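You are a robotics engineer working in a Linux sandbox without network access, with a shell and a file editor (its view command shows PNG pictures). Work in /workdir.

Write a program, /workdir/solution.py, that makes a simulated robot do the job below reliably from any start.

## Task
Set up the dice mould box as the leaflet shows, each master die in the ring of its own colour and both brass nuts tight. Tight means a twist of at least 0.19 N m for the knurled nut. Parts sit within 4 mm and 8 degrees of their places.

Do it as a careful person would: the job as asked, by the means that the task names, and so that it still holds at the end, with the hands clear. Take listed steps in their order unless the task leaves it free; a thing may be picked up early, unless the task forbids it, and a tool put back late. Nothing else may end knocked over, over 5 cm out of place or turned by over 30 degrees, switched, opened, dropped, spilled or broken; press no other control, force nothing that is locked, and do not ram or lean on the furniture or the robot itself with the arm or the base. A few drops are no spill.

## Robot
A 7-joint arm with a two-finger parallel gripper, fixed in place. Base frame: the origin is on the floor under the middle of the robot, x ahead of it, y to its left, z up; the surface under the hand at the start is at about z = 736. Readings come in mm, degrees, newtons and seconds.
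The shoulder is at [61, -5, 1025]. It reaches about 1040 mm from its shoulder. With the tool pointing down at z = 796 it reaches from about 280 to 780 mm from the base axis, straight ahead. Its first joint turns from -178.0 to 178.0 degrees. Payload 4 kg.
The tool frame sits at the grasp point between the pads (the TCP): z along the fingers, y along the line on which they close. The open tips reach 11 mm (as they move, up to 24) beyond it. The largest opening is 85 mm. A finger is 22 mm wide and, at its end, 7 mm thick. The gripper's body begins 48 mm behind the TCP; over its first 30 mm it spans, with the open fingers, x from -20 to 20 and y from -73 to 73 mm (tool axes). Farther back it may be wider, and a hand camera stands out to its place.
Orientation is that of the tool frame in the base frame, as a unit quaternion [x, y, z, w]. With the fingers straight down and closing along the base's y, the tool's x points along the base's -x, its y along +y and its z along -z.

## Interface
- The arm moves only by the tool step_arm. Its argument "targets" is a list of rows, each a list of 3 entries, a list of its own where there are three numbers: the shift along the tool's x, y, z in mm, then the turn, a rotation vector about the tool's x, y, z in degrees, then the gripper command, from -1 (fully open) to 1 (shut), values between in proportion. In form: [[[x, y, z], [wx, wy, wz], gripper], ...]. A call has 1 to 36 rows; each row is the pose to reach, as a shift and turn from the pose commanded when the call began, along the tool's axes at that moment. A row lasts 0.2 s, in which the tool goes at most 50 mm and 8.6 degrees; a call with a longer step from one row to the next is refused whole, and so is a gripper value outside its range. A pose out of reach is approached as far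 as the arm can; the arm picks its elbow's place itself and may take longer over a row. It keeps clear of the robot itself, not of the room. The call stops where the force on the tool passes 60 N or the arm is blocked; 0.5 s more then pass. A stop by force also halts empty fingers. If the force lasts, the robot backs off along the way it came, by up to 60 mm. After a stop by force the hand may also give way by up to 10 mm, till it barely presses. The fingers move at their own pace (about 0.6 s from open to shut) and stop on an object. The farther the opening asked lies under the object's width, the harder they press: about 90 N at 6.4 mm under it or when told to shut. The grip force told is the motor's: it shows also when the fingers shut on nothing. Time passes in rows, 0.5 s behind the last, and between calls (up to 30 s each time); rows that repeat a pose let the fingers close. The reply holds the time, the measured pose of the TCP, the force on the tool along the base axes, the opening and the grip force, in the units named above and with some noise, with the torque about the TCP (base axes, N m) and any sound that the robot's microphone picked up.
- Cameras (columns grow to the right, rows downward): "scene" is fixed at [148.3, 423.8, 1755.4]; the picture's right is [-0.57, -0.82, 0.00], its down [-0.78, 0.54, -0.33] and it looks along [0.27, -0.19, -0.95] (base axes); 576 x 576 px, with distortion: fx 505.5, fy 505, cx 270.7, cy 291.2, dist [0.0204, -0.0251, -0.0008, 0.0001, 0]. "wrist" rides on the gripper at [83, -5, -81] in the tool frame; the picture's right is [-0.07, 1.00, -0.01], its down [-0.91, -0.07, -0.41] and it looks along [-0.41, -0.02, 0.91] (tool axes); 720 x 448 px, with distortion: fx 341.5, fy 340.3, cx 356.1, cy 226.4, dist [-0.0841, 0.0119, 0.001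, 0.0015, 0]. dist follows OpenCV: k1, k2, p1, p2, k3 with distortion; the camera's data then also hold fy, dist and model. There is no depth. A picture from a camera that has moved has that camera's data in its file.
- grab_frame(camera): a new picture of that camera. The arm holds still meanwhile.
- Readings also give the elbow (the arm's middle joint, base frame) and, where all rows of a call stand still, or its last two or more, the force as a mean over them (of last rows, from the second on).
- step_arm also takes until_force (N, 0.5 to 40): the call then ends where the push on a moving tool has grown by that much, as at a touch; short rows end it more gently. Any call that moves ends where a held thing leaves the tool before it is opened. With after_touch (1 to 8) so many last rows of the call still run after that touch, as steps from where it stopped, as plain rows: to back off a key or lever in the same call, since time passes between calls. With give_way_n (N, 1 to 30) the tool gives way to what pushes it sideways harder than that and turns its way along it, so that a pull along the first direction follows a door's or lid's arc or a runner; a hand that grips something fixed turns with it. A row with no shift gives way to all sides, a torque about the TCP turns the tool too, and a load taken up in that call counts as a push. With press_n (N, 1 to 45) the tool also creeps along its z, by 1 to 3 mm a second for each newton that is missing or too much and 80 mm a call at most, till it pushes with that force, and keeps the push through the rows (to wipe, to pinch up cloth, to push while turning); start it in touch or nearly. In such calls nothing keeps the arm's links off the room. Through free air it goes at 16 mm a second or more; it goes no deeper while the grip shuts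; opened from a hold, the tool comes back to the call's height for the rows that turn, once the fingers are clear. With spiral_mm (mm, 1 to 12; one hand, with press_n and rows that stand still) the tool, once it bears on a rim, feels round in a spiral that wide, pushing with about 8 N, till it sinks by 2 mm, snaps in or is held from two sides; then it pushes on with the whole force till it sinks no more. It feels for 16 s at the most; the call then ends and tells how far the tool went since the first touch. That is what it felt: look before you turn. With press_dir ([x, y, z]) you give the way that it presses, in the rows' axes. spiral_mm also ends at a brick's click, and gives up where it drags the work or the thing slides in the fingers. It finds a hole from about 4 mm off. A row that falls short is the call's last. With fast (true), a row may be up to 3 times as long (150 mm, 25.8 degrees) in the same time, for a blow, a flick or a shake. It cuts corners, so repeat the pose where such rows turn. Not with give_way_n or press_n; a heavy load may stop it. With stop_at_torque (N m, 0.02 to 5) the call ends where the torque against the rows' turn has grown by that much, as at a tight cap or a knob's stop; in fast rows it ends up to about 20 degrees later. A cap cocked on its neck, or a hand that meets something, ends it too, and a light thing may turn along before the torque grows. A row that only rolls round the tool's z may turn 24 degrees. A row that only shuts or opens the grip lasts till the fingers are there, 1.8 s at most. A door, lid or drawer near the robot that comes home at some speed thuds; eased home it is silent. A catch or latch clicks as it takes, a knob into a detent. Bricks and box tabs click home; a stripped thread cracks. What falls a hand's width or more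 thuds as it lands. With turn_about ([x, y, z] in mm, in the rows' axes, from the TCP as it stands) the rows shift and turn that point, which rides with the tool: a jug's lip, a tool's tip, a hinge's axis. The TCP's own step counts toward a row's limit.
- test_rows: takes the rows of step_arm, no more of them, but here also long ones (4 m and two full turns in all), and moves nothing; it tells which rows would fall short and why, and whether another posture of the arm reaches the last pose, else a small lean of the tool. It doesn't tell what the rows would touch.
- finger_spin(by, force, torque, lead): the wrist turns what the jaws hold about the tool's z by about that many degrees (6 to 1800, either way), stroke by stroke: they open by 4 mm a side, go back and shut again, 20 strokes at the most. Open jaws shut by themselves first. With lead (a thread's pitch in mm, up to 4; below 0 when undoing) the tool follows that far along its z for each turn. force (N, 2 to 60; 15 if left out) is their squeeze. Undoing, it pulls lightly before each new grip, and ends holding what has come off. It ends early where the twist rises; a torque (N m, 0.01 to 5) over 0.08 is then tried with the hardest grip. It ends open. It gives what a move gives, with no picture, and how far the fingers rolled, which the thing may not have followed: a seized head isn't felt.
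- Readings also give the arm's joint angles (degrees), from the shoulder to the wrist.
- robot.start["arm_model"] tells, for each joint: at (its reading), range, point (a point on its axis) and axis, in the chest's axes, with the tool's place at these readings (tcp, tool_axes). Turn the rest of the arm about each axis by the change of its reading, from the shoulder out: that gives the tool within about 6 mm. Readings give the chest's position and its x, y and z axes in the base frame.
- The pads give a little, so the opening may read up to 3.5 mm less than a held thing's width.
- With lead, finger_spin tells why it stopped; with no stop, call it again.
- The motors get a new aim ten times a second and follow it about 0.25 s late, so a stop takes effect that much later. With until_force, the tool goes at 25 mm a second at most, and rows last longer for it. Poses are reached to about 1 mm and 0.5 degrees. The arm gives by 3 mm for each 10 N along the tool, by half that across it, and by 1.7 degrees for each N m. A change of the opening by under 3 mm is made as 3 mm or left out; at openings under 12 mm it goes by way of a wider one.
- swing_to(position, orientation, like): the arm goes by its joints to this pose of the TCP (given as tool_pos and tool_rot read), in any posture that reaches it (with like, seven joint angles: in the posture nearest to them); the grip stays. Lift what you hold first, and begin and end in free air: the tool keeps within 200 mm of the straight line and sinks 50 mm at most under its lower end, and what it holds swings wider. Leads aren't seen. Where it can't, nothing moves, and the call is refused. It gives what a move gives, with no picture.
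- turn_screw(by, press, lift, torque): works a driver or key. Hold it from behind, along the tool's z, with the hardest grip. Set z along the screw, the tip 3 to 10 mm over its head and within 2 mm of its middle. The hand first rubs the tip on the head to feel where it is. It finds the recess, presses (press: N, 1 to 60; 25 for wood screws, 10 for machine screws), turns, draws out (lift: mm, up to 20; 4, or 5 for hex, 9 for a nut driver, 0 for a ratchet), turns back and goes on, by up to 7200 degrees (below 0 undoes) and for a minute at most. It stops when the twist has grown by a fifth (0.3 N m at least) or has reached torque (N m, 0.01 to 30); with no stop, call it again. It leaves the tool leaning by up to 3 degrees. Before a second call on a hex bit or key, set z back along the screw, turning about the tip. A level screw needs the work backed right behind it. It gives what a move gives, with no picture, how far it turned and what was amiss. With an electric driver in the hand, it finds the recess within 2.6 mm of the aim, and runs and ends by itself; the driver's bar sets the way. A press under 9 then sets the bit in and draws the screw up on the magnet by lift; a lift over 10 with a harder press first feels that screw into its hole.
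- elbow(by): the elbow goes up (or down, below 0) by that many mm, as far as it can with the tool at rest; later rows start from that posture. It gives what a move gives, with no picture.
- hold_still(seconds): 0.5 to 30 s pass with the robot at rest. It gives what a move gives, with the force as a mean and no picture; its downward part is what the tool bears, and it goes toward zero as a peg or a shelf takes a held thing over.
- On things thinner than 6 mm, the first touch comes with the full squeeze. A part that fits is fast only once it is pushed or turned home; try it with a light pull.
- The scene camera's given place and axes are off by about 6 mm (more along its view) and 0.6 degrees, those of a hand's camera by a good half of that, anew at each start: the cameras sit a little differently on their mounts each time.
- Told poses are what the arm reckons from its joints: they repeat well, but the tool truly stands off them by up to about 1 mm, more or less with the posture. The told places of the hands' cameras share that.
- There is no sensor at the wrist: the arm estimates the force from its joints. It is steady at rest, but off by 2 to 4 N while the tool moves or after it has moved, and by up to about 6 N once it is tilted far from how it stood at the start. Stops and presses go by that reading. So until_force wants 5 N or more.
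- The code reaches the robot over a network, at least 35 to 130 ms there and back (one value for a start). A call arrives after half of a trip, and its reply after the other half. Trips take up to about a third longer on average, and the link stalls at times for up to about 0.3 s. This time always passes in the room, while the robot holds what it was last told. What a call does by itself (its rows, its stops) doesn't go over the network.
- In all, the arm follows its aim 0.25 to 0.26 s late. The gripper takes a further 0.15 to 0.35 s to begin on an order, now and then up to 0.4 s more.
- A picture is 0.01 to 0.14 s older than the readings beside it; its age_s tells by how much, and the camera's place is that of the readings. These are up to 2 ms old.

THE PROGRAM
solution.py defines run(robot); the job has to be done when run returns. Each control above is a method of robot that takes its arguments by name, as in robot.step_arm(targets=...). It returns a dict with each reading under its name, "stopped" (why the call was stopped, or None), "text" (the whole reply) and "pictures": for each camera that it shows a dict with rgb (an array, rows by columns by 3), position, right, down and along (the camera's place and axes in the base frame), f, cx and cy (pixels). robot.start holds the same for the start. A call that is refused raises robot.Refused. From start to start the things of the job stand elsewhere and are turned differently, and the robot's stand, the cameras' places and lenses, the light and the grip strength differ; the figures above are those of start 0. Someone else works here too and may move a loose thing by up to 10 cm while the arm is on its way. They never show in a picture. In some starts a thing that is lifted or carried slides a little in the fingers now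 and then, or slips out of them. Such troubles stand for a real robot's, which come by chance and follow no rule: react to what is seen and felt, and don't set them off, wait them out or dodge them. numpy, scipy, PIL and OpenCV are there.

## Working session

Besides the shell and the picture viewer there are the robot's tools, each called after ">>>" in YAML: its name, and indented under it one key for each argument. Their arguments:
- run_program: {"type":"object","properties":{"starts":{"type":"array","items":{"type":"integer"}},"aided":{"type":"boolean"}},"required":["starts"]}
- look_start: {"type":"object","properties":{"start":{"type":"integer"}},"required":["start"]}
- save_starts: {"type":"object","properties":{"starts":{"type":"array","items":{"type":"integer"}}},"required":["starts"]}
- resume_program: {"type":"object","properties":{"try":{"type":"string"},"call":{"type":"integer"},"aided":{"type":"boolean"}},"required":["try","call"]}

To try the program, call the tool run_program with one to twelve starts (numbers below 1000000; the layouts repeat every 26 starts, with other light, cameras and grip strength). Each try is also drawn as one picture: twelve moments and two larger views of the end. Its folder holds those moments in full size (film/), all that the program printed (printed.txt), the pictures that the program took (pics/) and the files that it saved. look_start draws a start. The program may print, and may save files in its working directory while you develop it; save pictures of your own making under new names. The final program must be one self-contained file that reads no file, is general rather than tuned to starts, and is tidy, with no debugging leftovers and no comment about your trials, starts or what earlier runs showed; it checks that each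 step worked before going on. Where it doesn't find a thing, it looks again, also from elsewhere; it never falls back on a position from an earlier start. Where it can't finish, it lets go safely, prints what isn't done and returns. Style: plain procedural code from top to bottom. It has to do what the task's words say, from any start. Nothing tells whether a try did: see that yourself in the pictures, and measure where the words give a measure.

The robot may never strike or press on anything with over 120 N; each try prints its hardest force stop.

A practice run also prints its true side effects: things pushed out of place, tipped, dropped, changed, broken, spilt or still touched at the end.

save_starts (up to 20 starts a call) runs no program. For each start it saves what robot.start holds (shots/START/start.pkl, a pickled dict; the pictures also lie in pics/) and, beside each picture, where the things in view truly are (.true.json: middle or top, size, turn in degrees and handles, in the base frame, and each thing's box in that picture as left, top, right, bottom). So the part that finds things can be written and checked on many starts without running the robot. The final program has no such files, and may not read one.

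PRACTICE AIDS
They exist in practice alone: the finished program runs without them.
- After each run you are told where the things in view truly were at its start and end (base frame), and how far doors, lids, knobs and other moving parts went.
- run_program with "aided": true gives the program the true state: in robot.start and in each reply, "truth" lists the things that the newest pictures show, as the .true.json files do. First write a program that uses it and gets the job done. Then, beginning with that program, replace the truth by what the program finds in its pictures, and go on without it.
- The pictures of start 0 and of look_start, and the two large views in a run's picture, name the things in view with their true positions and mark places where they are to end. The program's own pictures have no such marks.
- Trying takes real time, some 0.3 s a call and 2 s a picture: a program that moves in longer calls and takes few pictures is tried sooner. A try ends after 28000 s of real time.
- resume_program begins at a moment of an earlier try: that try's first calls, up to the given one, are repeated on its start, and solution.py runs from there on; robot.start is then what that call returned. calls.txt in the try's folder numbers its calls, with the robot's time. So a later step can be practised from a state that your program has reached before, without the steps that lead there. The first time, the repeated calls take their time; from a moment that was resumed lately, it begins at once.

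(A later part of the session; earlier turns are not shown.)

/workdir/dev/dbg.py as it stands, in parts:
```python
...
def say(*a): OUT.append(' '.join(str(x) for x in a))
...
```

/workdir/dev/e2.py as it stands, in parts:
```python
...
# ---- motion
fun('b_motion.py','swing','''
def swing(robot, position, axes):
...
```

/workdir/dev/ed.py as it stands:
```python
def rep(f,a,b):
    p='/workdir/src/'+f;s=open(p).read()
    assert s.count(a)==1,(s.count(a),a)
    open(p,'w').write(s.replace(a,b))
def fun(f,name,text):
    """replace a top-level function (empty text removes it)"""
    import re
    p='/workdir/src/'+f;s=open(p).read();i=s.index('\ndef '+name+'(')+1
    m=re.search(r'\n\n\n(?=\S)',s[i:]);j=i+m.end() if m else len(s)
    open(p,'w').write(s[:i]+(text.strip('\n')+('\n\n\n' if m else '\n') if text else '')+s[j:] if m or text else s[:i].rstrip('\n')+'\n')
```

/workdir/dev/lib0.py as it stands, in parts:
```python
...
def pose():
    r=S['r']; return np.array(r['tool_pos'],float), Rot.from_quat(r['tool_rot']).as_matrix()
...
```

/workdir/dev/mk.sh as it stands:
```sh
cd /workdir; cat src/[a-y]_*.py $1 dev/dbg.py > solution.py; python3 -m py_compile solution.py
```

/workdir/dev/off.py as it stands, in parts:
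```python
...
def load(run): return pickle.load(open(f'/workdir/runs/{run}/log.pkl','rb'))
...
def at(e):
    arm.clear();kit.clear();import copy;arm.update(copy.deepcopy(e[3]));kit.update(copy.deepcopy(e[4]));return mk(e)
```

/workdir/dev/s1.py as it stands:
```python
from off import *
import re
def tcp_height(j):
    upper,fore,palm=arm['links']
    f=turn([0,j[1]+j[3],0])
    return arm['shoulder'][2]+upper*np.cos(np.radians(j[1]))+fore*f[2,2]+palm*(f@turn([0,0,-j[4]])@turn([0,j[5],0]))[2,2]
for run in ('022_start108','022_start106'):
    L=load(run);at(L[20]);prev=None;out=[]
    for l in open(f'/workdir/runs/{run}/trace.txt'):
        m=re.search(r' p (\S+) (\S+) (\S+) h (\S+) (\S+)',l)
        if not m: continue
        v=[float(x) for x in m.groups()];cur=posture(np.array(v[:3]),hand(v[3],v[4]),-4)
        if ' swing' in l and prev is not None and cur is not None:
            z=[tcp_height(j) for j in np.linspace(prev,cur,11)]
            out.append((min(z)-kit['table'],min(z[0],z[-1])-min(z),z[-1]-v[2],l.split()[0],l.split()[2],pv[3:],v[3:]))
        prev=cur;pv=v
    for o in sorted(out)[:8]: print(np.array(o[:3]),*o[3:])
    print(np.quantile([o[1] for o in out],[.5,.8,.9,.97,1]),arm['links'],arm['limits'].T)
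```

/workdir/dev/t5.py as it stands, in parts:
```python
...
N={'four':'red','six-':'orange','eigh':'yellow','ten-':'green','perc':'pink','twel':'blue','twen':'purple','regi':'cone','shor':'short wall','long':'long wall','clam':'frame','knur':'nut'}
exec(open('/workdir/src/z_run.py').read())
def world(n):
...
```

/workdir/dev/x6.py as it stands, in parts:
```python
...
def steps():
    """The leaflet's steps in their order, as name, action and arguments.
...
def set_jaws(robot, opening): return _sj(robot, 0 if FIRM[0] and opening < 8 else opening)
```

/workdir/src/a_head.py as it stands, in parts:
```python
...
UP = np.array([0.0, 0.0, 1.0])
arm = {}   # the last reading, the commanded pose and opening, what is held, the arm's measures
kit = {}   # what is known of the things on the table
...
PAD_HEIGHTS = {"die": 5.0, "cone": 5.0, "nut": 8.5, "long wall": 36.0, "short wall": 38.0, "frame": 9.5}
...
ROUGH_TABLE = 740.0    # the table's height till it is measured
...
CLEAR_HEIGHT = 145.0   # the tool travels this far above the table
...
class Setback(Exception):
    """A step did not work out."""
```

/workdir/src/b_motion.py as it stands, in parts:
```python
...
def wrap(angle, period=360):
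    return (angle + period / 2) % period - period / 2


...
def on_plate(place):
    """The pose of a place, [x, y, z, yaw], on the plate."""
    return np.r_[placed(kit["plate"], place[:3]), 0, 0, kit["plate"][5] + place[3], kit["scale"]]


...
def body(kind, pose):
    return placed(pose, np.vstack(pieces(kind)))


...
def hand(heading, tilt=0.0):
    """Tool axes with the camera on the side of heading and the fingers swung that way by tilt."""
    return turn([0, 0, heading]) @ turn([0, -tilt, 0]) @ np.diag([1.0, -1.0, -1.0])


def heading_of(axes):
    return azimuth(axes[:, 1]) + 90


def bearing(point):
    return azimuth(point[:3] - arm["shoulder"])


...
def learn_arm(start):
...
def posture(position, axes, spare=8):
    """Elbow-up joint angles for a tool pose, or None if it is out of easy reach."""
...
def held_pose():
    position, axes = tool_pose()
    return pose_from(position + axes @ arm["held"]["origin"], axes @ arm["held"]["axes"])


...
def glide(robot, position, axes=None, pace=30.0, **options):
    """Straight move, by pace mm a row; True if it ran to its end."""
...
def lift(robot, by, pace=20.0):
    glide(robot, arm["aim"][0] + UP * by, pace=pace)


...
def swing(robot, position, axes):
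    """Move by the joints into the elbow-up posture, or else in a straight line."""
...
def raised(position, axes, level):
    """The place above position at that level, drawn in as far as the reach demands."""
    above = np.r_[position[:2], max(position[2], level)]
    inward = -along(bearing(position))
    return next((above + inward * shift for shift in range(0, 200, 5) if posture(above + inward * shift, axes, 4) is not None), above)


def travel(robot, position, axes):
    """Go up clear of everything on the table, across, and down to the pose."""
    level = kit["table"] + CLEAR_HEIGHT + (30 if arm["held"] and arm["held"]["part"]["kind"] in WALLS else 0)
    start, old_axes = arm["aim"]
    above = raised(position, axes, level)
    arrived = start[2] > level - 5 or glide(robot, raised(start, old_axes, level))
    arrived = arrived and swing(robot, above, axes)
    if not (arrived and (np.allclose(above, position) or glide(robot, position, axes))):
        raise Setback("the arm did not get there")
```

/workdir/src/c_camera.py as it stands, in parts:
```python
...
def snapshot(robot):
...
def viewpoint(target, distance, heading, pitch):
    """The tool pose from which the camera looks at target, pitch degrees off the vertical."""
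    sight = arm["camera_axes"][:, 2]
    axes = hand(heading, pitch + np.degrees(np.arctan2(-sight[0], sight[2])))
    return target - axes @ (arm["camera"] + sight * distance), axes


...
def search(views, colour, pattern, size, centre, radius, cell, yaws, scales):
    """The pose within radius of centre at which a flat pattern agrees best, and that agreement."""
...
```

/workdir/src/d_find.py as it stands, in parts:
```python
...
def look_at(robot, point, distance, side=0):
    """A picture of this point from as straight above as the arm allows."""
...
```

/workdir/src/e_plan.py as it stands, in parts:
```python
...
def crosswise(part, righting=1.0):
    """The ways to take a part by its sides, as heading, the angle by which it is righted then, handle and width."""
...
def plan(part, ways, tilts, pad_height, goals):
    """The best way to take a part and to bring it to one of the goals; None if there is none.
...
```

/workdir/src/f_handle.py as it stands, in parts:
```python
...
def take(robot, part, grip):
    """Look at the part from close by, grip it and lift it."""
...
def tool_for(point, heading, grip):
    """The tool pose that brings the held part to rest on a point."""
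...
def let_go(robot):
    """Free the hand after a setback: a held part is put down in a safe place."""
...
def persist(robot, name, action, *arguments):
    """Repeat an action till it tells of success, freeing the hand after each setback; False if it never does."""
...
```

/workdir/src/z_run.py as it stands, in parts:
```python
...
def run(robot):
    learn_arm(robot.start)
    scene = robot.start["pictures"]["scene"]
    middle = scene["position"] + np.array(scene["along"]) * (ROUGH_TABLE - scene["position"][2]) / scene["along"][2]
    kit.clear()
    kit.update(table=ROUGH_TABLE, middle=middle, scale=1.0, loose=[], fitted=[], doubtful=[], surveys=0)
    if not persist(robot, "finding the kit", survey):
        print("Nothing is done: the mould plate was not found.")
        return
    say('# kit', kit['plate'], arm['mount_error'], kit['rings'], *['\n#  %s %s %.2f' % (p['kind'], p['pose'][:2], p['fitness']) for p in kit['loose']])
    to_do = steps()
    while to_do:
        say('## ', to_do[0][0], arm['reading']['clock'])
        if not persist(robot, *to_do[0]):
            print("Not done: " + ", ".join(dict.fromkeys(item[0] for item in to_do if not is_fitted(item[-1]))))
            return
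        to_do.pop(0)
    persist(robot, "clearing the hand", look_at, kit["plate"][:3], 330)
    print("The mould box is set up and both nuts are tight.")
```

```bash
cd /workdir && for r in 101 102 103 109 110 112; do echo == $r; grep -E "^# twists|NOTE turned|^## +(running|tight)" runs/022_start$r/trace.txt | awk 'length>45 || /NOTE|##|OK/' | sed 's/0\././g; s/,//g' | cut -c1-260 | head -14; grep "tighten " runs/022_start$r/trace.txt | head -1 | sed 's/.* w / w /'; done
```

```text
== 101
##  running the first nut down 963.5
##  running the second nut down 1055.5
# twists OK [.49 .37 .48 .35 .4 .58 .57]
# NOTE turned 1963.6190195653764 62.335942977282
##  tightening the first nut 1166.0
# twists OK [.67 .69 .71]
# NOTE turned 1776.9695350399033 62.6321085849519
##  tightening the second nut 119.2
# twists OK [.35 .44 .39 .3 .42 .36 .34 .32]
# NOTE turned 2053.2930526922864 61.720241415701324
 w 25.6 89.0
== 102
##  running the first nut down 1114.7
##  running the second nut down 1186.1
# twists OK [.12 .09 .15 .19 .06 .31 .23 .27 .38 .22 .4 .56 .6]
# NOTE turned 2089.1861273515387 61.19880166983796
##  tightening the first nut 1318.3
# twists [.02 .18 .52 .43 .23 .23 .03 -.11]
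# twists OK [.5 .99]
# NOTE turned 2044.135740160561 58.22412533052966
##  tightening the second nut 1384.5
# twists OK [.22 .16 .22 .21 .26 .53 .48 .59]
# NOTE turned 2129.814639338776 61.51932690681291
 w 23.0 92.4
== 103
##  running the first nut down 972.1
##  running the second nut down 106.5
# twists [.24 .25 .29 .37 .28 .23 .16 .13 .03]
# twists OK [.56 .57 .58]
# NOTE turned 2237.9242135127215 6.775332825868134
##  tightening the first nut 1206.7
# twists [.2 .19 .16 .2 .15 .11 .15 .0]
# twists OK [.67 .78]
# NOTE turned 2166.6246977805326 61.36580855232225
##  tightening the second nut 127.4
# twists OK [.42 .51 .65]
# NOTE turned 2273.0616619426773 61.273647014109414
 w 26.5 69.6
== 109
##  running the first nut down 1299.9
##  running the second nut down 1371.8
# twists OK [.01 .28 .35 .15 .22 .29 .1 .17 .18 .24 .35 .28 .25 .26 .28 .29 .26 .29 .24 .45 .55 .39]
# NOTE turned 2658.5548910981856 59.3765398935612
##  tightening the first nut 1548.5
# twists OK [.33 .27 .32 .46 .43 .45 .32 .41]
# NOTE turned 161.5268407443073 64.57871776567553
##  tightening the second nut 1581.2
# twists OK [.03 .05 .22 .29 .24 .14 .19 .41 .39 .46 .41 .46 .37]
# NOTE turned 2736.32131510691 62.758818382456084
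 w 23.7 96.6
== 110
##  running the first nut down 1084.2
##  running the second nut down 1155.8
# twists OK [.03 .19 .11 .24 .18 .12 .25 .26 .37 .26 .33 .35 .34 .29 .35 .42 .3 .32 .24 .39 .53]
# NOTE turned 2715.1315546447295 59.01568752698039
##  tightening the first nut 1347.7
 w 24.8 89.4
== 112
##  running the first nut down 1464.2
##  running the second nut down 1556.2
# twists OK [.23 .21 .2 .26 .32 .4 .19 .2 .36 .42 .37 .45 .65]
# NOTE turned 2316.4434885614355 59.77495807572998
##  tightening the first nut 1725.1
# twists OK [-.1 .46 .28 .41 -.1 .29 .46 .35 .68]
# NOTE turned 2181.061845430882 6.51163789994813
##  tightening the second nut 1793.3
# twists [.1 -.02 .23 .27 .46 .08 .21 .37 .04 -.16]
# twists OK [.77]
# NOTE turned 2577.59374903326 58.937311842035655
 w 24.5 96.4
```

```bash
cd /workdir/dev && cp -r ../src ../src_bak2 && cat > p1.py <<'E'
from ed import *
fun('b_motion.py','travel','''
def travel(robot, position, axes):
    """Go up clear of everything on the table, across, and down to the pose. A tilted hand sags as it swings."""
    start, old_axes = arm["aim"]
    level = kit["table"] + CLEAR_HEIGHT + min(70 * np.linalg.norm(axes[:, 2] - old_axes[:, 2]), 50)
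    if arm["held"]:
        cloud = (body(arm["held"]["part"]["kind"], held_pose()) - start) @ old_axes
        level -= min((cloud @ old_axes[2]).min(), (cloud @ axes[2]).min(), -30) + 30
    above = raised(position, axes, level)
    arrived = start[2] > level - 5 or glide(robot, raised(start, old_axes, level))
    arrived = arrived and swing(robot, above, axes)
    care = dict(until_force=20) if arm["held"] or position[2] < kit["table"] + CLEAR_HEIGHT - 21 else {}
    if not (arrived and (np.allclose(above, position) or glide(robot, position, axes, **care))):
        kit["mat"] = kit["mat"][np.linalg.norm((kit["mat"] - position)[:, :2], axis=1) > 50]
        raise Setback("the arm did not get there")
''')
rep('z_run.py','loose=[], fitted=[]','mat=np.zeros((0, 3)), loose=[], fitted=[]')
E
python3 p1.py; cat > s2.py <<'E'
exec(open('s1.py').read().split('for run')[0])
out=[]
for run in ('022_start108','022_start106','022_start112','022_start110'):
    L=load(run);at(L[20]);prev=None;del L
    for l in open(f'/workdir/runs/{run}/trace.txt'):
        m=re.search(r' p (\S+) (\S+) (\S+) h (\S+) (\S+)',l)
        if not m: continue
        v=[float(x) for x in m.groups()];cur=posture(np.array(v[:3]),hand(v[3],v[4]),-4)
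        if ' swing' in l and prev is not None and cur is not None:
            z=[tcp_height(j) for j in np.linspace(prev,cur,11)];sag=min(min(z[0],z[-1])-min(z),50)
            al=min(70*np.linalg.norm(hand(*v[3:])[:,2]-hand(*pv[3:])[:,2]),50)
            out.append((al-sag,sag,l.split()[2],pv[3:],v[3:]))
        prev=cur;pv=v
for o in sorted(out)[:12]: print(np.array(o[:2]),*o[2:])
E
python3 s2.py; python3 - <<'E'
import json
t=json.load(open('/workdir/shots/0/pics/000_scene.true.json'))['things']
print([x for x in t if 'wall' in str(x.get('name'))][:2])
E
```

```text
[-2.14 50.  ] choose/pick_out/examine [4.7, 54.3] [-45.1, 29.6]
[-2.01 50.  ] choose/pick_out/examine [22.2, 54.3] [-27.9, 29.7]
[-1.64 50.  ] choose/pick_out/examine [15.4, 54.6] [-34.7, 29.4]
[-0.34 45.74] choose/pick_out/examine [18.7, 26.5] [-31.5, 50.5]
[0. 0.] line_up [-137.2, 0.0] [-136.8, -0.0]
[0. 0.] line_up [41.5, 0.0] [87.2, 0.0]
[0. 0.] line_up [44.7, 0.0] [-5.7, -0.0]
[0. 0.] take [-106.7, 0.0] [-76.9, -0.0]
[0. 0.] take [42.5, 0.0] [71.7, 0.0]
[0. 0.] take [69.3, 0.0] [44.7, 0.0]
[0. 0.] take [87.4, 0.0] [41.3, -0.0]
[ 0 50] choose/pick_out/examine [-95.2, 54.6] [4.7, 54.4]
[{'name': 'short mould wall', 'centre': [539.0, -76.0, 766.0], 'size': [93.0, 5.0, 52.0], 'yaw': -83.0, 'tilt': 0, 'foot_top_z': [740.0, 793.0], 'box': [339, 159, 373, 194]}, {'name': 'short mould wall', 'centre': [578.0, -72.0, 766.0], 'size': [93.0, 5.0, 52.0], 'yaw': -83.0, 'tilt': 0, 'foot_top_z': [740.0, 793.0], 'box': [327, 148, 360, 183]}]/workdir/src/b_motion.py:153: RuntimeWarning: invalid value encountered in arccos
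  elbow = np.arccos((span ** 2 - upper ** 2 - fore ** 2) / (2 * upper * fore))
```

```bash
cd /workdir && cat > dev/x7.py <<'E'


def run(robot):
    learn_arm(robot.start)
    scene = robot.start["pictures"]["scene"]
    middle = scene["position"] + np.array(scene["along"]) * (ROUGH_TABLE - scene["position"][2]) / scene["along"][2]
    kit.update(table=ROUGH_TABLE, middle=middle, scale=1.0, mat=np.zeros((0, 3)), loose=[], fitted=[], doubtful=[], surveys=0)
    persist(robot, "finding the kit", survey)
    rng=np.random.default_rng(int(abs(kit['plate'][0])*1000))
    modes=rng.permutation([0,1,2,3]);
    if rng.random()<.6: modes=np.r_[0,rng.permutation([1,2,3])]
    for (_,_,kind,place),mode in zip([s for s in steps() if 'wall' in s[0]],modes):
      try:
        part=[p for p in kit['loose'] if p['kind']==kind][0]
        goals=[(on_plate(place)[:3]+UP*3,on_plate(place)[5]+s) for s in (0,180)]
        grip=plan(part,crosswise(part),range(0,46,5),PAD_HEIGHTS[kind]*kit['scale'],goals)
        take(robot,part,grip)
        home,axes=tool_for(grip['point'],grip['heading'],grip);start=arm['aim'][0]
        if mode==0: lift(robot,rng.uniform(10,90))
        elif mode==1: travel(robot,home+UP*rng.uniform(40,100),axes)
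        else:
            f=rng.uniform(0.05,.5) if mode==2 else rng.uniform(.5,.95)
            p=start+(home-start)*f;p[2]=kit['table']+175
            travel(robot,p,hand(heading_of(arm['aim'][1])+f*(wrap(heading_of(axes)-bearing(home))-wrap(heading_of(arm['aim'][1])-bearing(home)))))
        at=held_pose()[:3];arm['held']=None;set_jaws(robot,14);robot.hold_still(seconds=1);set_jaws(robot,85)
        say('# DROP',kind,mode,at)
        middle=np.r_[at[:2],kit['table']+20]
        look_at(robot,middle,380)
        for side,pitch in ((-50,25),(50,25)):
            position, axes = viewpoint(middle, 320, bearing(middle) + side, pitch)
            travel(robot,raised(position, axes, kit["table"] + CLEAR_HEIGHT),axes);snapshot(robot)
      except Setback as e: say('# SETBACK',e);let_go(robot)
E
sh dev/mk.sh dev/x7.py
```

```text
(no output)
```

>>> run_program:
  starts: [101,102,103,104,106,108,109,110]
  aided: true

```text
start 101: the program crashed; ended at 74 s after 40 calls; force stops 0; side effects: none; picture: runs/024_start101/film.png
truly, at the start (base frame, mm): mould plate middle [284.0, -437.0, 782.0], turned 4.0 degrees; four-sided master die middle [220.0, -311.0, 757.0], turned -12.0 degrees; six-sided master die middle [621.0, -238.0, 762.0], turned 54.0 degrees; eight-sided master die middle [434.0, -734.0, 761.0], turned 10.0 degrees; ten-sided master die middle [494.0, -448.0, 760.0], turned 85.0 degrees; percentile master die middle [571.0, -318.0, 760.0], turned 135.0 degrees; twelve-sided master die middle [664.0, -489.0, 760.0], turned -41.0 degrees; twenty-sided master die middle [525.0, -530.0, 761.0], turned -120.0 degrees; register cone middle [600.0, -598.0, 750.0], turned 11.0 degrees; register cone middle [452.0, -596.0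, 750.0], turned 151.0 degrees; register cone middle [527.0, -435.0, 750.0], turned -131.0 degrees; register cone middle [477.0, -554.0, 750.0], turned -126.0 degrees; short mould wall middle [-6.0, -472.0, 771.0], turned -177.0 degrees; short mould wall middle [-3.0, -514.0, 771.0], turned -177.0 degrees; long mould wall middle [-1.0, -556.0, 771.0], turned -177.0 degrees; long mould wall middle [1.0, -598.0, 771.0], turned -177.0 degrees
truly, at the end (base frame, mm): mould plate middle [284.0, -437.0, 782.0], turned 4.0 degrees; four-sided master die middle [220.0, -311.0, 757.0], turned -12.0 degrees; six-sided master die middle [621.0, -238.0, 762.0], turned 54.0 degrees; eight-sided master die middle [434.0, -734.0, 761.0], turned 10.0 degrees; ten-sided master die middle [494.0, -448.0, 760.0], turned 85.0 degrees; percentile master die middle [571.0, -318.0, 760.0], turned 135.0 degrees; twelve-sided master die middle [664.0, -489.0, 760.0], turned -41.0 degrees; twenty-sided master die middle [525.0, -530.0, 761.0], turned -120.0 degrees; register cone middle [600.0, -598.0, 750.0], turned 11.0 degrees; register cone middle [452.0, -596.0, 750.0], turned 151.0 degrees; register cone middle [527.0, -435.0, 750.0], turned -131.0 degrees; register cone middle [477.0, -554.0, 750.0], turned -126.0 degrees; short mould wall middle [-6.0, -472.0, 771.0], turned -177.0 degrees; short mould wall middle [-3.0, -514.0, 771.0], turned -177.0 degrees; long mould wall middle [-1.0, -556.0, 771.0], turned -177.0 degrees; long mould wall middle [1.0, -598.0, 771.0], turned -177.0 degrees
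real 91
Traceback (most recent call last):
  File "solution.py", line 1502, in run
    try: job(Spy(robot))
         ~~~^^^^^^^^^^^^
  File "solution.py", line 1455, in run
    for (_,_,kind,place),mode in zip([s for s in steps() if 'wall' in s[0]],modes):
                                                 ^^^^^
NameError: name 'steps' is not defined. Did you mean: 'step'?

start 102: the program crashed; ended at 70 s after 40 calls; force stops 0; side effects: none; picture: runs/024_start102/film.png
truly, at the start (base frame, mm): mould plate middle [583.0, 119.0, 781.0], turned -86.0 degrees; four-sided master die middle [719.0, 504.0, 758.0], turned 93.0 degrees; six-sided master die middle [643.0, 300.0, 762.0], turned -8.0 degrees; eight-sided master die middle [498.0, 445.0, 762.0], turned 105.0 degrees; ten-sided master die middle [503.0, 272.0, 761.0], turned 176.0 degrees; percentile master die middle [757.0, 436.0, 761.0], turned -114.0 degrees; twelve-sided master die middle [539.0, 487.0, 761.0], turned 113.0 degrees; twenty-sided master die middle [454.0, 215.0, 762.0], turned 39.0 degrees; register cone middle [643.0, 431.0, 752.0], turned 180.0 degrees; register cone middle [479.0, 595.0, 752.0], turned 126.0 degrees; register cone middle [819.0, 432.0, 752.0], turned 171.0 degrees; register cone middle [401.0, 110.0, 752.0], turned 154.0 degrees; short mould wall middle [572.0, -152.0, 772.0], turned -87.0 degrees; short mould wall middle [611.0, -150.0, 772.0], turned -87.0 degrees; long mould wall middle [650.0, -148.0, 772.0], turned -87.0 degrees; long mould wall middle [689.0, -146.0, 772.0], turned -87.0 degrees
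truly, at the end (base frame, mm): mould plate middle [583.0, 119.0, 781.0], turned -86.0 degrees; four-sided master die middle [719.0, 504.0, 758.0], turned 93.0 degrees; six-sided master die middle [643.0, 300.0, 762.0], turned -8.0 degrees; eight-sided master die middle [498.0, 445.0, 762.0], turned 105.0 degrees; ten-sided master die middle [503.0, 272.0, 761.0], turned 176.0 degrees; percentile master die middle [757.0, 436.0, 761.0], turned -114.0 degrees; twelve-sided master die middle [539.0, 487.0, 761.0], turned 113.0 degrees; twenty-sided master die middle [454.0, 215.0, 762.0], turned 39.0 degrees; register cone middle [643.0, 431.0, 752.0], turned 180.0 degrees; register cone middle [479.0, 595.0, 752.0], turned 126.0 degrees; register cone middle [819.0, 432.0, 752.0], turned 171.0 degrees; register cone middle [401.0, 110.0, 752.0], turned 154.0 degrees; short mould wall middle [572.0, -152.0, 772.0], turned -87.0 degrees; short mould wall middle [611.0, -150.0, 772.0], turned -87.0 degrees; long mould wall middle [650.0, -148.0, 772.0], turned -87.0 degrees; long mould wall middle [689.0, -146.0, 772.0], turned -87.0 degrees
real 89
Traceback (most recent call last):
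  File "solution.py", line 1502, in run
    try: job(Spy(robot))
         ~~~^^^^^^^^^^^^
  File "solution.py", line 1455, in run
    for (_,_,kind,place),mode in zip([s for s in steps() if 'wall' in s[0]],modes):
                                                 ^^^^^
NameError: name 'steps' is not defined. Did you mean: 'step'?

start 103: the program crashed; ended at 68 s after 35 calls; force stops 0; side effects: none; picture: runs/024_start103/film.png
truly, at the start (base frame, mm): mould plate middle [551.0, -58.0, 778.0], turned -80.0 degrees; four-sided master die middle [759.0, 357.0, 754.0], turned 127.0 degrees; six-sided master die middle [830.0, 126.0, 758.0], turned 45.0 degrees; eight-sided master die middle [577.0, 342.0, 757.0], turned -5.0 degrees; ten-sided master die middle [400.0, 125.0, 757.0], turned 136.0 degrees; percentile master die middle [492.0, 389.0, 757.0], turned 114.0 degrees; twelve-sided master die middle [594.0, 142.0, 757.0], turned -113.0 degrees; twenty-sided master die middle [831.0, 275.0, 758.0], turned -96.0 degrees; register cone middle [863.0, 105.0, 747.0], turned -81.0 degrees; register cone middle [388.0, 167.0, 747.0], turned -114.0 degrees; register cone middle [674.0, 151.0, 747.0], turned -167.0 degrees; register cone middle [420.0, 35.0, 747.0], turned 154.0 degrees; short mould wall middle [529.0, -299.0, 768.0], turned -90.0 degrees; short mould wall middle [570.0, -298.0, 768.0], turned -90.0 degrees; long mould wall middle [612.0, -298.0, 768.0], turned -90.0 degrees; long mould wall middle [654.0, -298.0, 768.0], turned -90.0 degrees
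truly, at the end (base frame, mm): mould plate middle [551.0, -58.0, 778.0], turned -80.0 degrees; four-sided master die middle [759.0, 357.0, 754.0], turned 127.0 degrees; six-sided master die middle [830.0, 126.0, 758.0], turned 45.0 degrees; eight-sided master die middle [577.0, 342.0, 757.0], turned -5.0 degrees; ten-sided master die middle [400.0, 125.0, 757.0], turned 136.0 degrees; percentile master die middle [492.0, 389.0, 757.0], turned 114.0 degrees; twelve-sided master die middle [594.0, 142.0, 757.0], turned -113.0 degrees; twenty-sided master die middle [831.0, 275.0, 758.0], turned -96.0 degrees; register cone middle [863.0, 105.0, 747.0], turned -81.0 degrees; register cone middle [388.0, 167.0, 747.0], turned -114.0 degrees; register cone middle [674.0, 151.0, 747.0], turned -167.0 degrees; register cone middle [420.0, 35.0, 747.0], turned 154.0 degrees; short mould wall middle [529.0, -299.0, 768.0], turned -90.0 degrees; short mould wall middle [570.0, -298.0, 768.0], turned -90.0 degrees; long mould wall middle [612.0, -298.0, 768.0], turned -90.0 degrees; long mould wall middle [654.0, -298.0, 768.0], turned -90.0 degrees
real 85
Traceback (most recent call last):
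  File "solution.py", line 1502, in run
    try: job(Spy(robot))
         ~~~^^^^^^^^^^^^
  File "solution.py", line 1455, in run
    for (_,_,kind,place),mode in zip([s for s in steps() if 'wall' in s[0]],modes):
                                                 ^^^^^
NameError: name 'steps' is not defined. Did you mean: 'step'?

start 104: the program crashed; ended at 74 s after 40 calls; force stops 0; side effects: none; picture: runs/024_start104/film.png
truly, at the start (base frame, mm): mould plate middle [489.0, 135.0, 776.0], turned 8.0 degrees; four-sided master die middle [554.0, 571.0, 753.0], turned -100.0 degrees; six-sided master die middle [359.0, 445.0, 757.0], turned 152.0 degrees; eight-sided master die middle [537.0, 638.0, 756.0], turned -30.0 degrees; ten-sided master die middle [340.0, 527.0, 756.0], turned -93.0 degrees; percentile master die middle [663.0, 478.0, 756.0], turned -70.0 degrees; twelve-sided master die middle [316.0, 360.0, 756.0], turned 20.0 degrees; twenty-sided master die middle [620.0, 536.0, 757.0], turned -162.0 degrees; register cone middle [299.0, 445.0, 747.0], turned -60.0 degrees; register cone middle [487.0, 388.0, 747.0], turned 69.0 degrees; register cone middle [489.0, 499.0, 747.0], turned 55.0 degrees; register cone middle [689.0, 445.0, 747.0], turned -21.0 degrees; short mould wall middle [539.0, -76.0, 766.0], turned -83.0 degrees; short mould wall middle [578.0, -72.0, 766.0], turned -83.0 degrees; long mould wall middle [617.0, -67.0, 766.0], turned -83.0 degrees; long mould wall middle [656.0, -63.0, 766.0], turned -83.0 degrees
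truly, at the end (base frame, mm): mould plate middle [489.0, 135.0, 776.0], turned 8.0 degrees; four-sided master die middle [554.0, 571.0, 753.0], turned -100.0 degrees; six-sided master die middle [359.0, 445.0, 757.0], turned 152.0 degrees; eight-sided master die middle [537.0, 638.0, 756.0], turned -30.0 degrees; ten-sided master die middle [340.0, 527.0, 756.0], turned -93.0 degrees; percentile master die middle [663.0, 478.0, 756.0], turned -70.0 degrees; twelve-sided master die middle [316.0, 360.0, 756.0], turned 20.0 degrees; twenty-sided master die middle [620.0, 536.0, 757.0], turned -162.0 degrees; register cone middle [299.0, 445.0, 747.0], turned -60.0 degrees; register cone middle [487.0, 388.0, 747.0], turned 69.0 degrees; register cone middle [489.0, 499.0, 747.0], turned 55.0 degrees; register cone middle [689.0, 445.0, 747.0], turned -21.0 degrees; long mould wall middle [617.0, -67.0, 766.0], turned -83.0 degrees; long mould wall middle [656.0, -63.0, 766.0], turned -83.0 degrees; clamp frame middle [692.0, 236.0, 746.0], turned -90.0 degrees; knurled nut middle [432.0, 599.0, 745.0], turned 173.0 degrees
real 89
Traceback (most recent call last):
  File "solution.py", line 1502, in run
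    try: job(Spy(robot))
         ~~~^^^^^^^^^^^^
  File "solution.py", line 1455, in run
    for (_,_,kind,place),mode in zip([s for s in steps() if 'wall' in s[0]],modes):
                                                 ^^^^^
NameError: name 'steps' is not defined. Did you mean: 'step'?

start 106: the program crashed; ended at 75 s after 40 calls; force stops 0; side effects: none; picture: runs/024_start106/film.png
truly, at the start (base frame, mm): mould plate middle [299.0, -520.0, 771.0], turned -137.0 degrees; four-sided master die middle [323.0, -321.0, 748.0], turned -157.0 degrees; six-sided master die middle [694.0, -329.0, 753.0], turned 176.0 degrees; eight-sided master die middle [587.0, -280.0, 752.0], turned 119.0 degrees; ten-sided master die middle [425.0, -394.0, 751.0], turned 71.0 degrees; percentile master die middle [535.0, -253.0, 751.0], turned 152.0 degrees; twelve-sided master die middle [179.0, -468.0, 751.0], turned 174.0 degrees; twenty-sided master die middle [570.0, -156.0, 752.0], turned 155.0 degrees; register cone middle [562.0, -469.0, 742.0], turned 83.0 degrees; register cone middle [634.0, -551.0, 742.0], turned 167.0 degrees; register cone middle [442.0, -326.0, 742.0], turned 64.0 degrees; register cone middle [373.0, -280.0, 742.0], turned -165.0 degrees; short mould wall middle [62.0, -641.0, 762.0], turned -142.0 degrees; short mould wall middle [87.0, -672.0, 762.0], turned -142.0 degrees; long mould wall middle [111.0, -703.0, 762.0], turned -142.0 degrees; long mould wall middle [136.0, -734.0, 762.0], turned -142.0 degrees
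truly, at the end (base frame, mm): mould plate middle [299.0, -520.0, 771.0], turned -137.0 degrees; four-sided master die middle [323.0, -321.0, 748.0], turned -157.0 degrees; six-sided master die middle [694.0, -329.0, 753.0], turned 176.0 degrees; eight-sided master die middle [587.0, -280.0, 752.0], turned 119.0 degrees; ten-sided master die middle [425.0, -394.0, 751.0], turned 71.0 degrees; percentile master die middle [535.0, -253.0, 751.0], turned 152.0 degrees; twenty-sided master die middle [570.0, -156.0, 752.0], turned 155.0 degrees; register cone middle [562.0, -469.0, 742.0], turned 83.0 degrees; register cone middle [634.0, -551.0, 742.0], turned 167.0 degrees; register cone middle [442.0, -326.0, 742.0], turned 64.0 degrees; register cone middle [373.0, -280.0, 742.0], turned -165.0 degrees; short mould wall middle [62.0, -641.0, 762.0], turned -142.0 degrees; short mould wall middle [87.0, -672.0, 762.0], turned -142.0 degrees; long mould wall middle [111.0, -703.0, 762.0], turned -142.0 degrees; long mould wall middle [136.0, -734.0, 762.0], turned -142.0 degrees; clamp frame middle [448.0, -648.0, 741.0], turned -136.0 degrees
real 92
Traceback (most recent call last):
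  File "solution.py", line 1502, in run
    try: job(Spy(robot))
         ~~~^^^^^^^^^^^^
  File "solution.py", line 1455, in run
    for (_,_,kind,place),mode in zip([s for s in steps() if 'wall' in s[0]],modes):
                                                 ^^^^^
NameError: name 'steps' is not defined. Did you mean: 'step'?

start 108: the program crashed; ended at 76 s after 40 calls; force stops 0; side effects: none; picture: runs/024_start108/film.png
truly, at the start (base frame, mm): mould plate middle [550.0, 137.0, 791.0], turned -81.0 degrees; four-sided master die middle [536.0, 360.0, 766.0], turned -168.0 degrees; six-sided master die middle [564.0, 544.0, 771.0], turned -30.0 degrees; eight-sided master die middle [388.0, 153.0, 770.0], turned 157.0 degrees; ten-sided master die middle [506.0, 440.0, 769.0], turned 136.0 degrees; percentile master die middle [700.0, 437.0, 769.0], turned 161.0 degrees; twelve-sided master die middle [435.0, 585.0, 770.0], turned -128.0 degrees; twenty-sided master die middle [484.0, 532.0, 770.0], turned 66.0 degrees; register cone middle [588.0, 348.0, 760.0], turned -140.0 degrees; register cone middle [458.0, 346.0, 760.0], turned 173.0 degrees; register cone middle [603.0, 435.0, 760.0], turned 176.0 degrees; register cone middle [448.0, 395.0, 760.0], turned 4.0 degrees; short mould wall middle [517.0, -142.0, 781.0], turned -86.0 degrees; short mould wall middle [560.0, -139.0, 781.0], turned -86.0 degrees; long mould wall middle [603.0, -136.0, 781.0], turned -86.0 degrees; long mould wall middle [646.0, -133.0, 781.0], turned -86.0 degrees
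truly, at the end (base frame, mm): mould plate middle [550.0, 137.0, 791.0], turned -81.0 degrees; four-sided master die middle [536.0, 360.0, 766.0], turned -168.0 degrees; six-sided master die middle [564.0, 544.0, 771.0], turned -30.0 degrees; eight-sided master die middle [388.0, 153.0, 770.0], turned 157.0 degrees; ten-sided master die middle [506.0, 440.0, 769.0], turned 136.0 degrees; percentile master die middle [700.0, 437.0, 769.0], turned 161.0 degrees; twelve-sided master die middle [435.0, 585.0, 770.0], turned -128.0 degrees; twenty-sided master die middle [484.0, 532.0, 770.0], turned 66.0 degrees; register cone middle [588.0, 348.0, 760.0], turned -140.0 degrees; register cone middle [458.0, 346.0, 760.0], turned 173.0 degrees; register cone middle [603.0, 435.0, 760.0], turned 176.0 degrees; register cone middle [448.0, 395.0, 760.0], turned 4.0 degrees; short mould wall middle [517.0, -142.0, 781.0], turned -86.0 degrees; short mould wall middle [560.0, -139.0, 781.0], turned -86.0 degrees; long mould wall middle [603.0, -136.0, 781.0], turned -86.0 degrees; long mould wall middle [646.0, -133.0, 781.0], turned -86.0 degrees
real 99
Traceback (most recent call last):
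  File "solution.py", line 1502, in run
    try: job(Spy(robot))
         ~~~^^^^^^^^^^^^
  File "solution.py", line 1455, in run
    for (_,_,kind,place),mode in zip([s for s in steps() if 'wall' in s[0]],modes):
                                                 ^^^^^
NameError: name 'steps' is not defined. Did you mean: 'step'?

start 109: the program crashed; ended at 70 s after 39 calls; force stops 0; side effects: none; picture: runs/024_start109/film.png
truly, at the start (base frame, mm): mould plate middle [566.0, 193.0, 773.0], turned -71.0 degrees; four-sided master die middle [364.0, 417.0, 750.0], turned -88.0 degrees; six-sided master die middle [595.0, 430.0, 754.0], turned 166.0 degrees; eight-sided master die middle [564.0, 490.0, 754.0], turned -155.0 degrees; ten-sided master die middle [696.0, 353.0, 753.0], turned -175.0 degrees; percentile master die middle [641.0, 493.0, 753.0], turned 92.0 degrees; twelve-sided master die middle [580.0, 609.0, 753.0], turned 15.0 degrees; twenty-sided master die middle [548.0, 444.0, 754.0], turned -135.0 degrees; register cone middle [434.0, 196.0, 744.0], turned 59.0 degrees; register cone middle [562.0, 352.0, 744.0], turned 126.0 degrees; register cone middle [402.0, 166.0, 744.0], turned -47.0 degrees; register cone middle [553.0, 409.0, 744.0], turned 86.0 degrees; short mould wall middle [580.0, -108.0, 764.0], turned -83.0 degrees; short mould wall middle [619.0, -104.0, 764.0], turned -83.0 degrees; long mould wall middle [658.0, -99.0, 764.0], turned -83.0 degrees; long mould wall middle [697.0, -94.0, 764.0], turned -83.0 degrees
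truly, at the end (base frame, mm): mould plate middle [566.0, 193.0, 773.0], turned -71.0 degrees; four-sided master die middle [364.0, 417.0, 750.0], turned -88.0 degrees; six-sided master die middle [595.0, 430.0, 754.0], turned 166.0 degrees; eight-sided master die middle [564.0, 490.0, 754.0], turned -155.0 degrees; ten-sided master die middle [696.0, 353.0, 753.0], turned -175.0 degrees; percentile master die middle [641.0, 493.0, 753.0], turned 92.0 degrees; twelve-sided master die middle [580.0, 609.0, 753.0], turned 15.0 degrees; twenty-sided master die middle [548.0, 444.0, 754.0], turned -135.0 degrees; register cone middle [434.0, 196.0, 744.0], turned 59.0 degrees; register cone middle [562.0, 352.0, 744.0], turned 126.0 degrees; register cone middle [402.0, 166.0, 744.0], turned -47.0 degrees; register cone middle [553.0, 409.0, 744.0], turned 86.0 degrees; short mould wall middle [580.0, -108.0, 764.0], turned -83.0 degrees; short mould wall middle [619.0, -104.0, 764.0], turned -83.0 degrees; long mould wall middle [658.0, -99.0, 764.0], turned -83.0 degrees; long mould wall middle [697.0, -94.0, 764.0], turned -83.0 degrees
real 90
Traceback (most recent call last):
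  File "solution.py", line 1502, in run
    try: job(Spy(robot))
         ~~~^^^^^^^^^^^^
  File "solution.py", line 1455, in run
    for (_,_,kind,place),mode in zip([s for s in steps() if 'wall' in s[0]],modes):
                                                 ^^^^^
NameError: name 'steps' is not defined. Did you mean: 'step'?

start 110: the program crashed; ended at 73 s after 40 calls; force stops 0; side effects: none; picture: runs/024_start110/film.png
truly, at the start (base frame, mm): mould plate middle [575.0, 179.0, 771.0], turned -85.0 degrees; four-sided master die middle [678.0, 457.0, 748.0], turned 7.0 degrees; six-sided master die middle [418.0, 458.0, 752.0], turned -110.0 degrees; eight-sided master die middle [419.0, 394.0, 752.0], turned 124.0 degrees; ten-sided master die middle [621.0, 387.0, 751.0], turned -167.0 degrees; percentile master die middle [552.0, 621.0, 751.0], turned -93.0 degrees; twelve-sided master die middle [716.0, 526.0, 751.0], turned 8.0 degrees; twenty-sided master die middle [577.0, 697.0, 752.0], turned 42.0 degrees; register cone middle [406.0, 207.0, 742.0], turned -3.0 degrees; register cone middle [491.0, 572.0, 742.0], turned -156.0 degrees; register cone middle [481.0, 402.0, 742.0], turned -57.0 degrees; register cone middle [521.0, 503.0, 742.0], turned 46.0 degrees; short mould wall middle [512.0, -42.0, 762.0], turned -90.0 degrees; short mould wall middle [552.0, -42.0, 762.0], turned -90.0 degrees; long mould wall middle [591.0, -41.0, 762.0], turned -90.0 degrees; long mould wall middle [630.0, -41.0, 762.0], turned -90.0 degrees
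truly, at the end (base frame, mm): mould plate middle [575.0, 179.0, 771.0], turned -85.0 degrees; four-sided master die middle [678.0, 457.0, 748.0], turned 7.0 degrees; six-sided master die middle [418.0, 458.0, 752.0], turned -110.0 degrees; eight-sided master die middle [419.0, 394.0, 752.0], turned 124.0 degrees; ten-sided master die middle [621.0, 387.0, 751.0], turned -167.0 degrees; percentile master die middle [552.0, 621.0, 751.0], turned -93.0 degrees; twelve-sided master die middle [716.0, 526.0, 751.0], turned 8.0 degrees; twenty-sided master die middle [577.0, 697.0, 752.0], turned 42.0 degrees; register cone middle [406.0, 207.0, 742.0], turned -3.0 degrees; register cone middle [491.0, 572.0, 742.0], turned -156.0 degrees; register cone middle [481.0, 402.0, 742.0], turned -57.0 degrees; register cone middle [521.0, 503.0, 742.0], turned 46.0 degrees; short mould wall middle [512.0, -42.0, 762.0], turned -90.0 degrees; short mould wall middle [552.0, -42.0, 762.0], turned -90.0 degrees; long mould wall middle [591.0, -41.0, 762.0], turned -90.0 degrees; long mould wall middle [630.0, -41.0, 762.0], turned -90.0 degrees
real 90
Traceback (most recent call last):
  File "solution.py", line 1502, in run
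    try: job(Spy(robot))
         ~~~^^^^^^^^^^^^
  File "solution.py", line 1455, in run
    for (_,_,kind,place),mode in zip([s for s in steps() if 'wall' in s[0]],modes):
                                                 ^^^^^
NameError: name 'steps' is not defined. Did you mean: 'step'?
```

```bash
cd /workdir && cat > dev/chk.py <<'E'
# undefined and unused global names in solution.py
import dis,builtins,ast,sys
src=open('/workdir/solution.py').read();code=compile(src,'s','exec')
defined={i.argval for i in dis.get_instructions(code) if i.opname=='STORE_NAME'};used=set()
def walk(c):
    for i in dis.get_instructions(c):
        if i.opname in('LOAD_GLOBAL','LOAD_NAME'):
            used.add(i.argval)
            if i.argval not in defined and not hasattr(builtins,i.argval): print('UNDEFINED',i.argval,'in',c.co_name)
    for k in c.co_consts:
        if hasattr(k,'co_code'): walk(k)
walk(code)
if len(sys.argv)>1: print('unused',defined-used)
T=ast.parse(src);F={n.name:n for n in T.body if isinstance(n,ast.FunctionDef)}
for n in ast.walk(T):
    if isinstance(n,ast.Call) and isinstance(n.func,ast.Name) and n.func.id in F and not any(isinstance(a,ast.Starred) for a in n.args):
        f=F[n.func.id].args;k=len(n.args)+len([x for x in n.keywords if x.arg in [a.arg for a in f.args]])
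        if not f.vararg and not len(f.args)-len(f.defaults)<=k<=len(f.args): print('ARGS',n.func.id,'line',n.lineno)
E
cat > dev/mk.sh <<'E'
cd /workdir; cat src/[a-z]_*.py $1 dev/dbg.py > solution.py; python3 dev/chk.py
E
sh dev/mk.sh dev/x7.py; rm -rf runs/024_*
```

```text
(no output)
```

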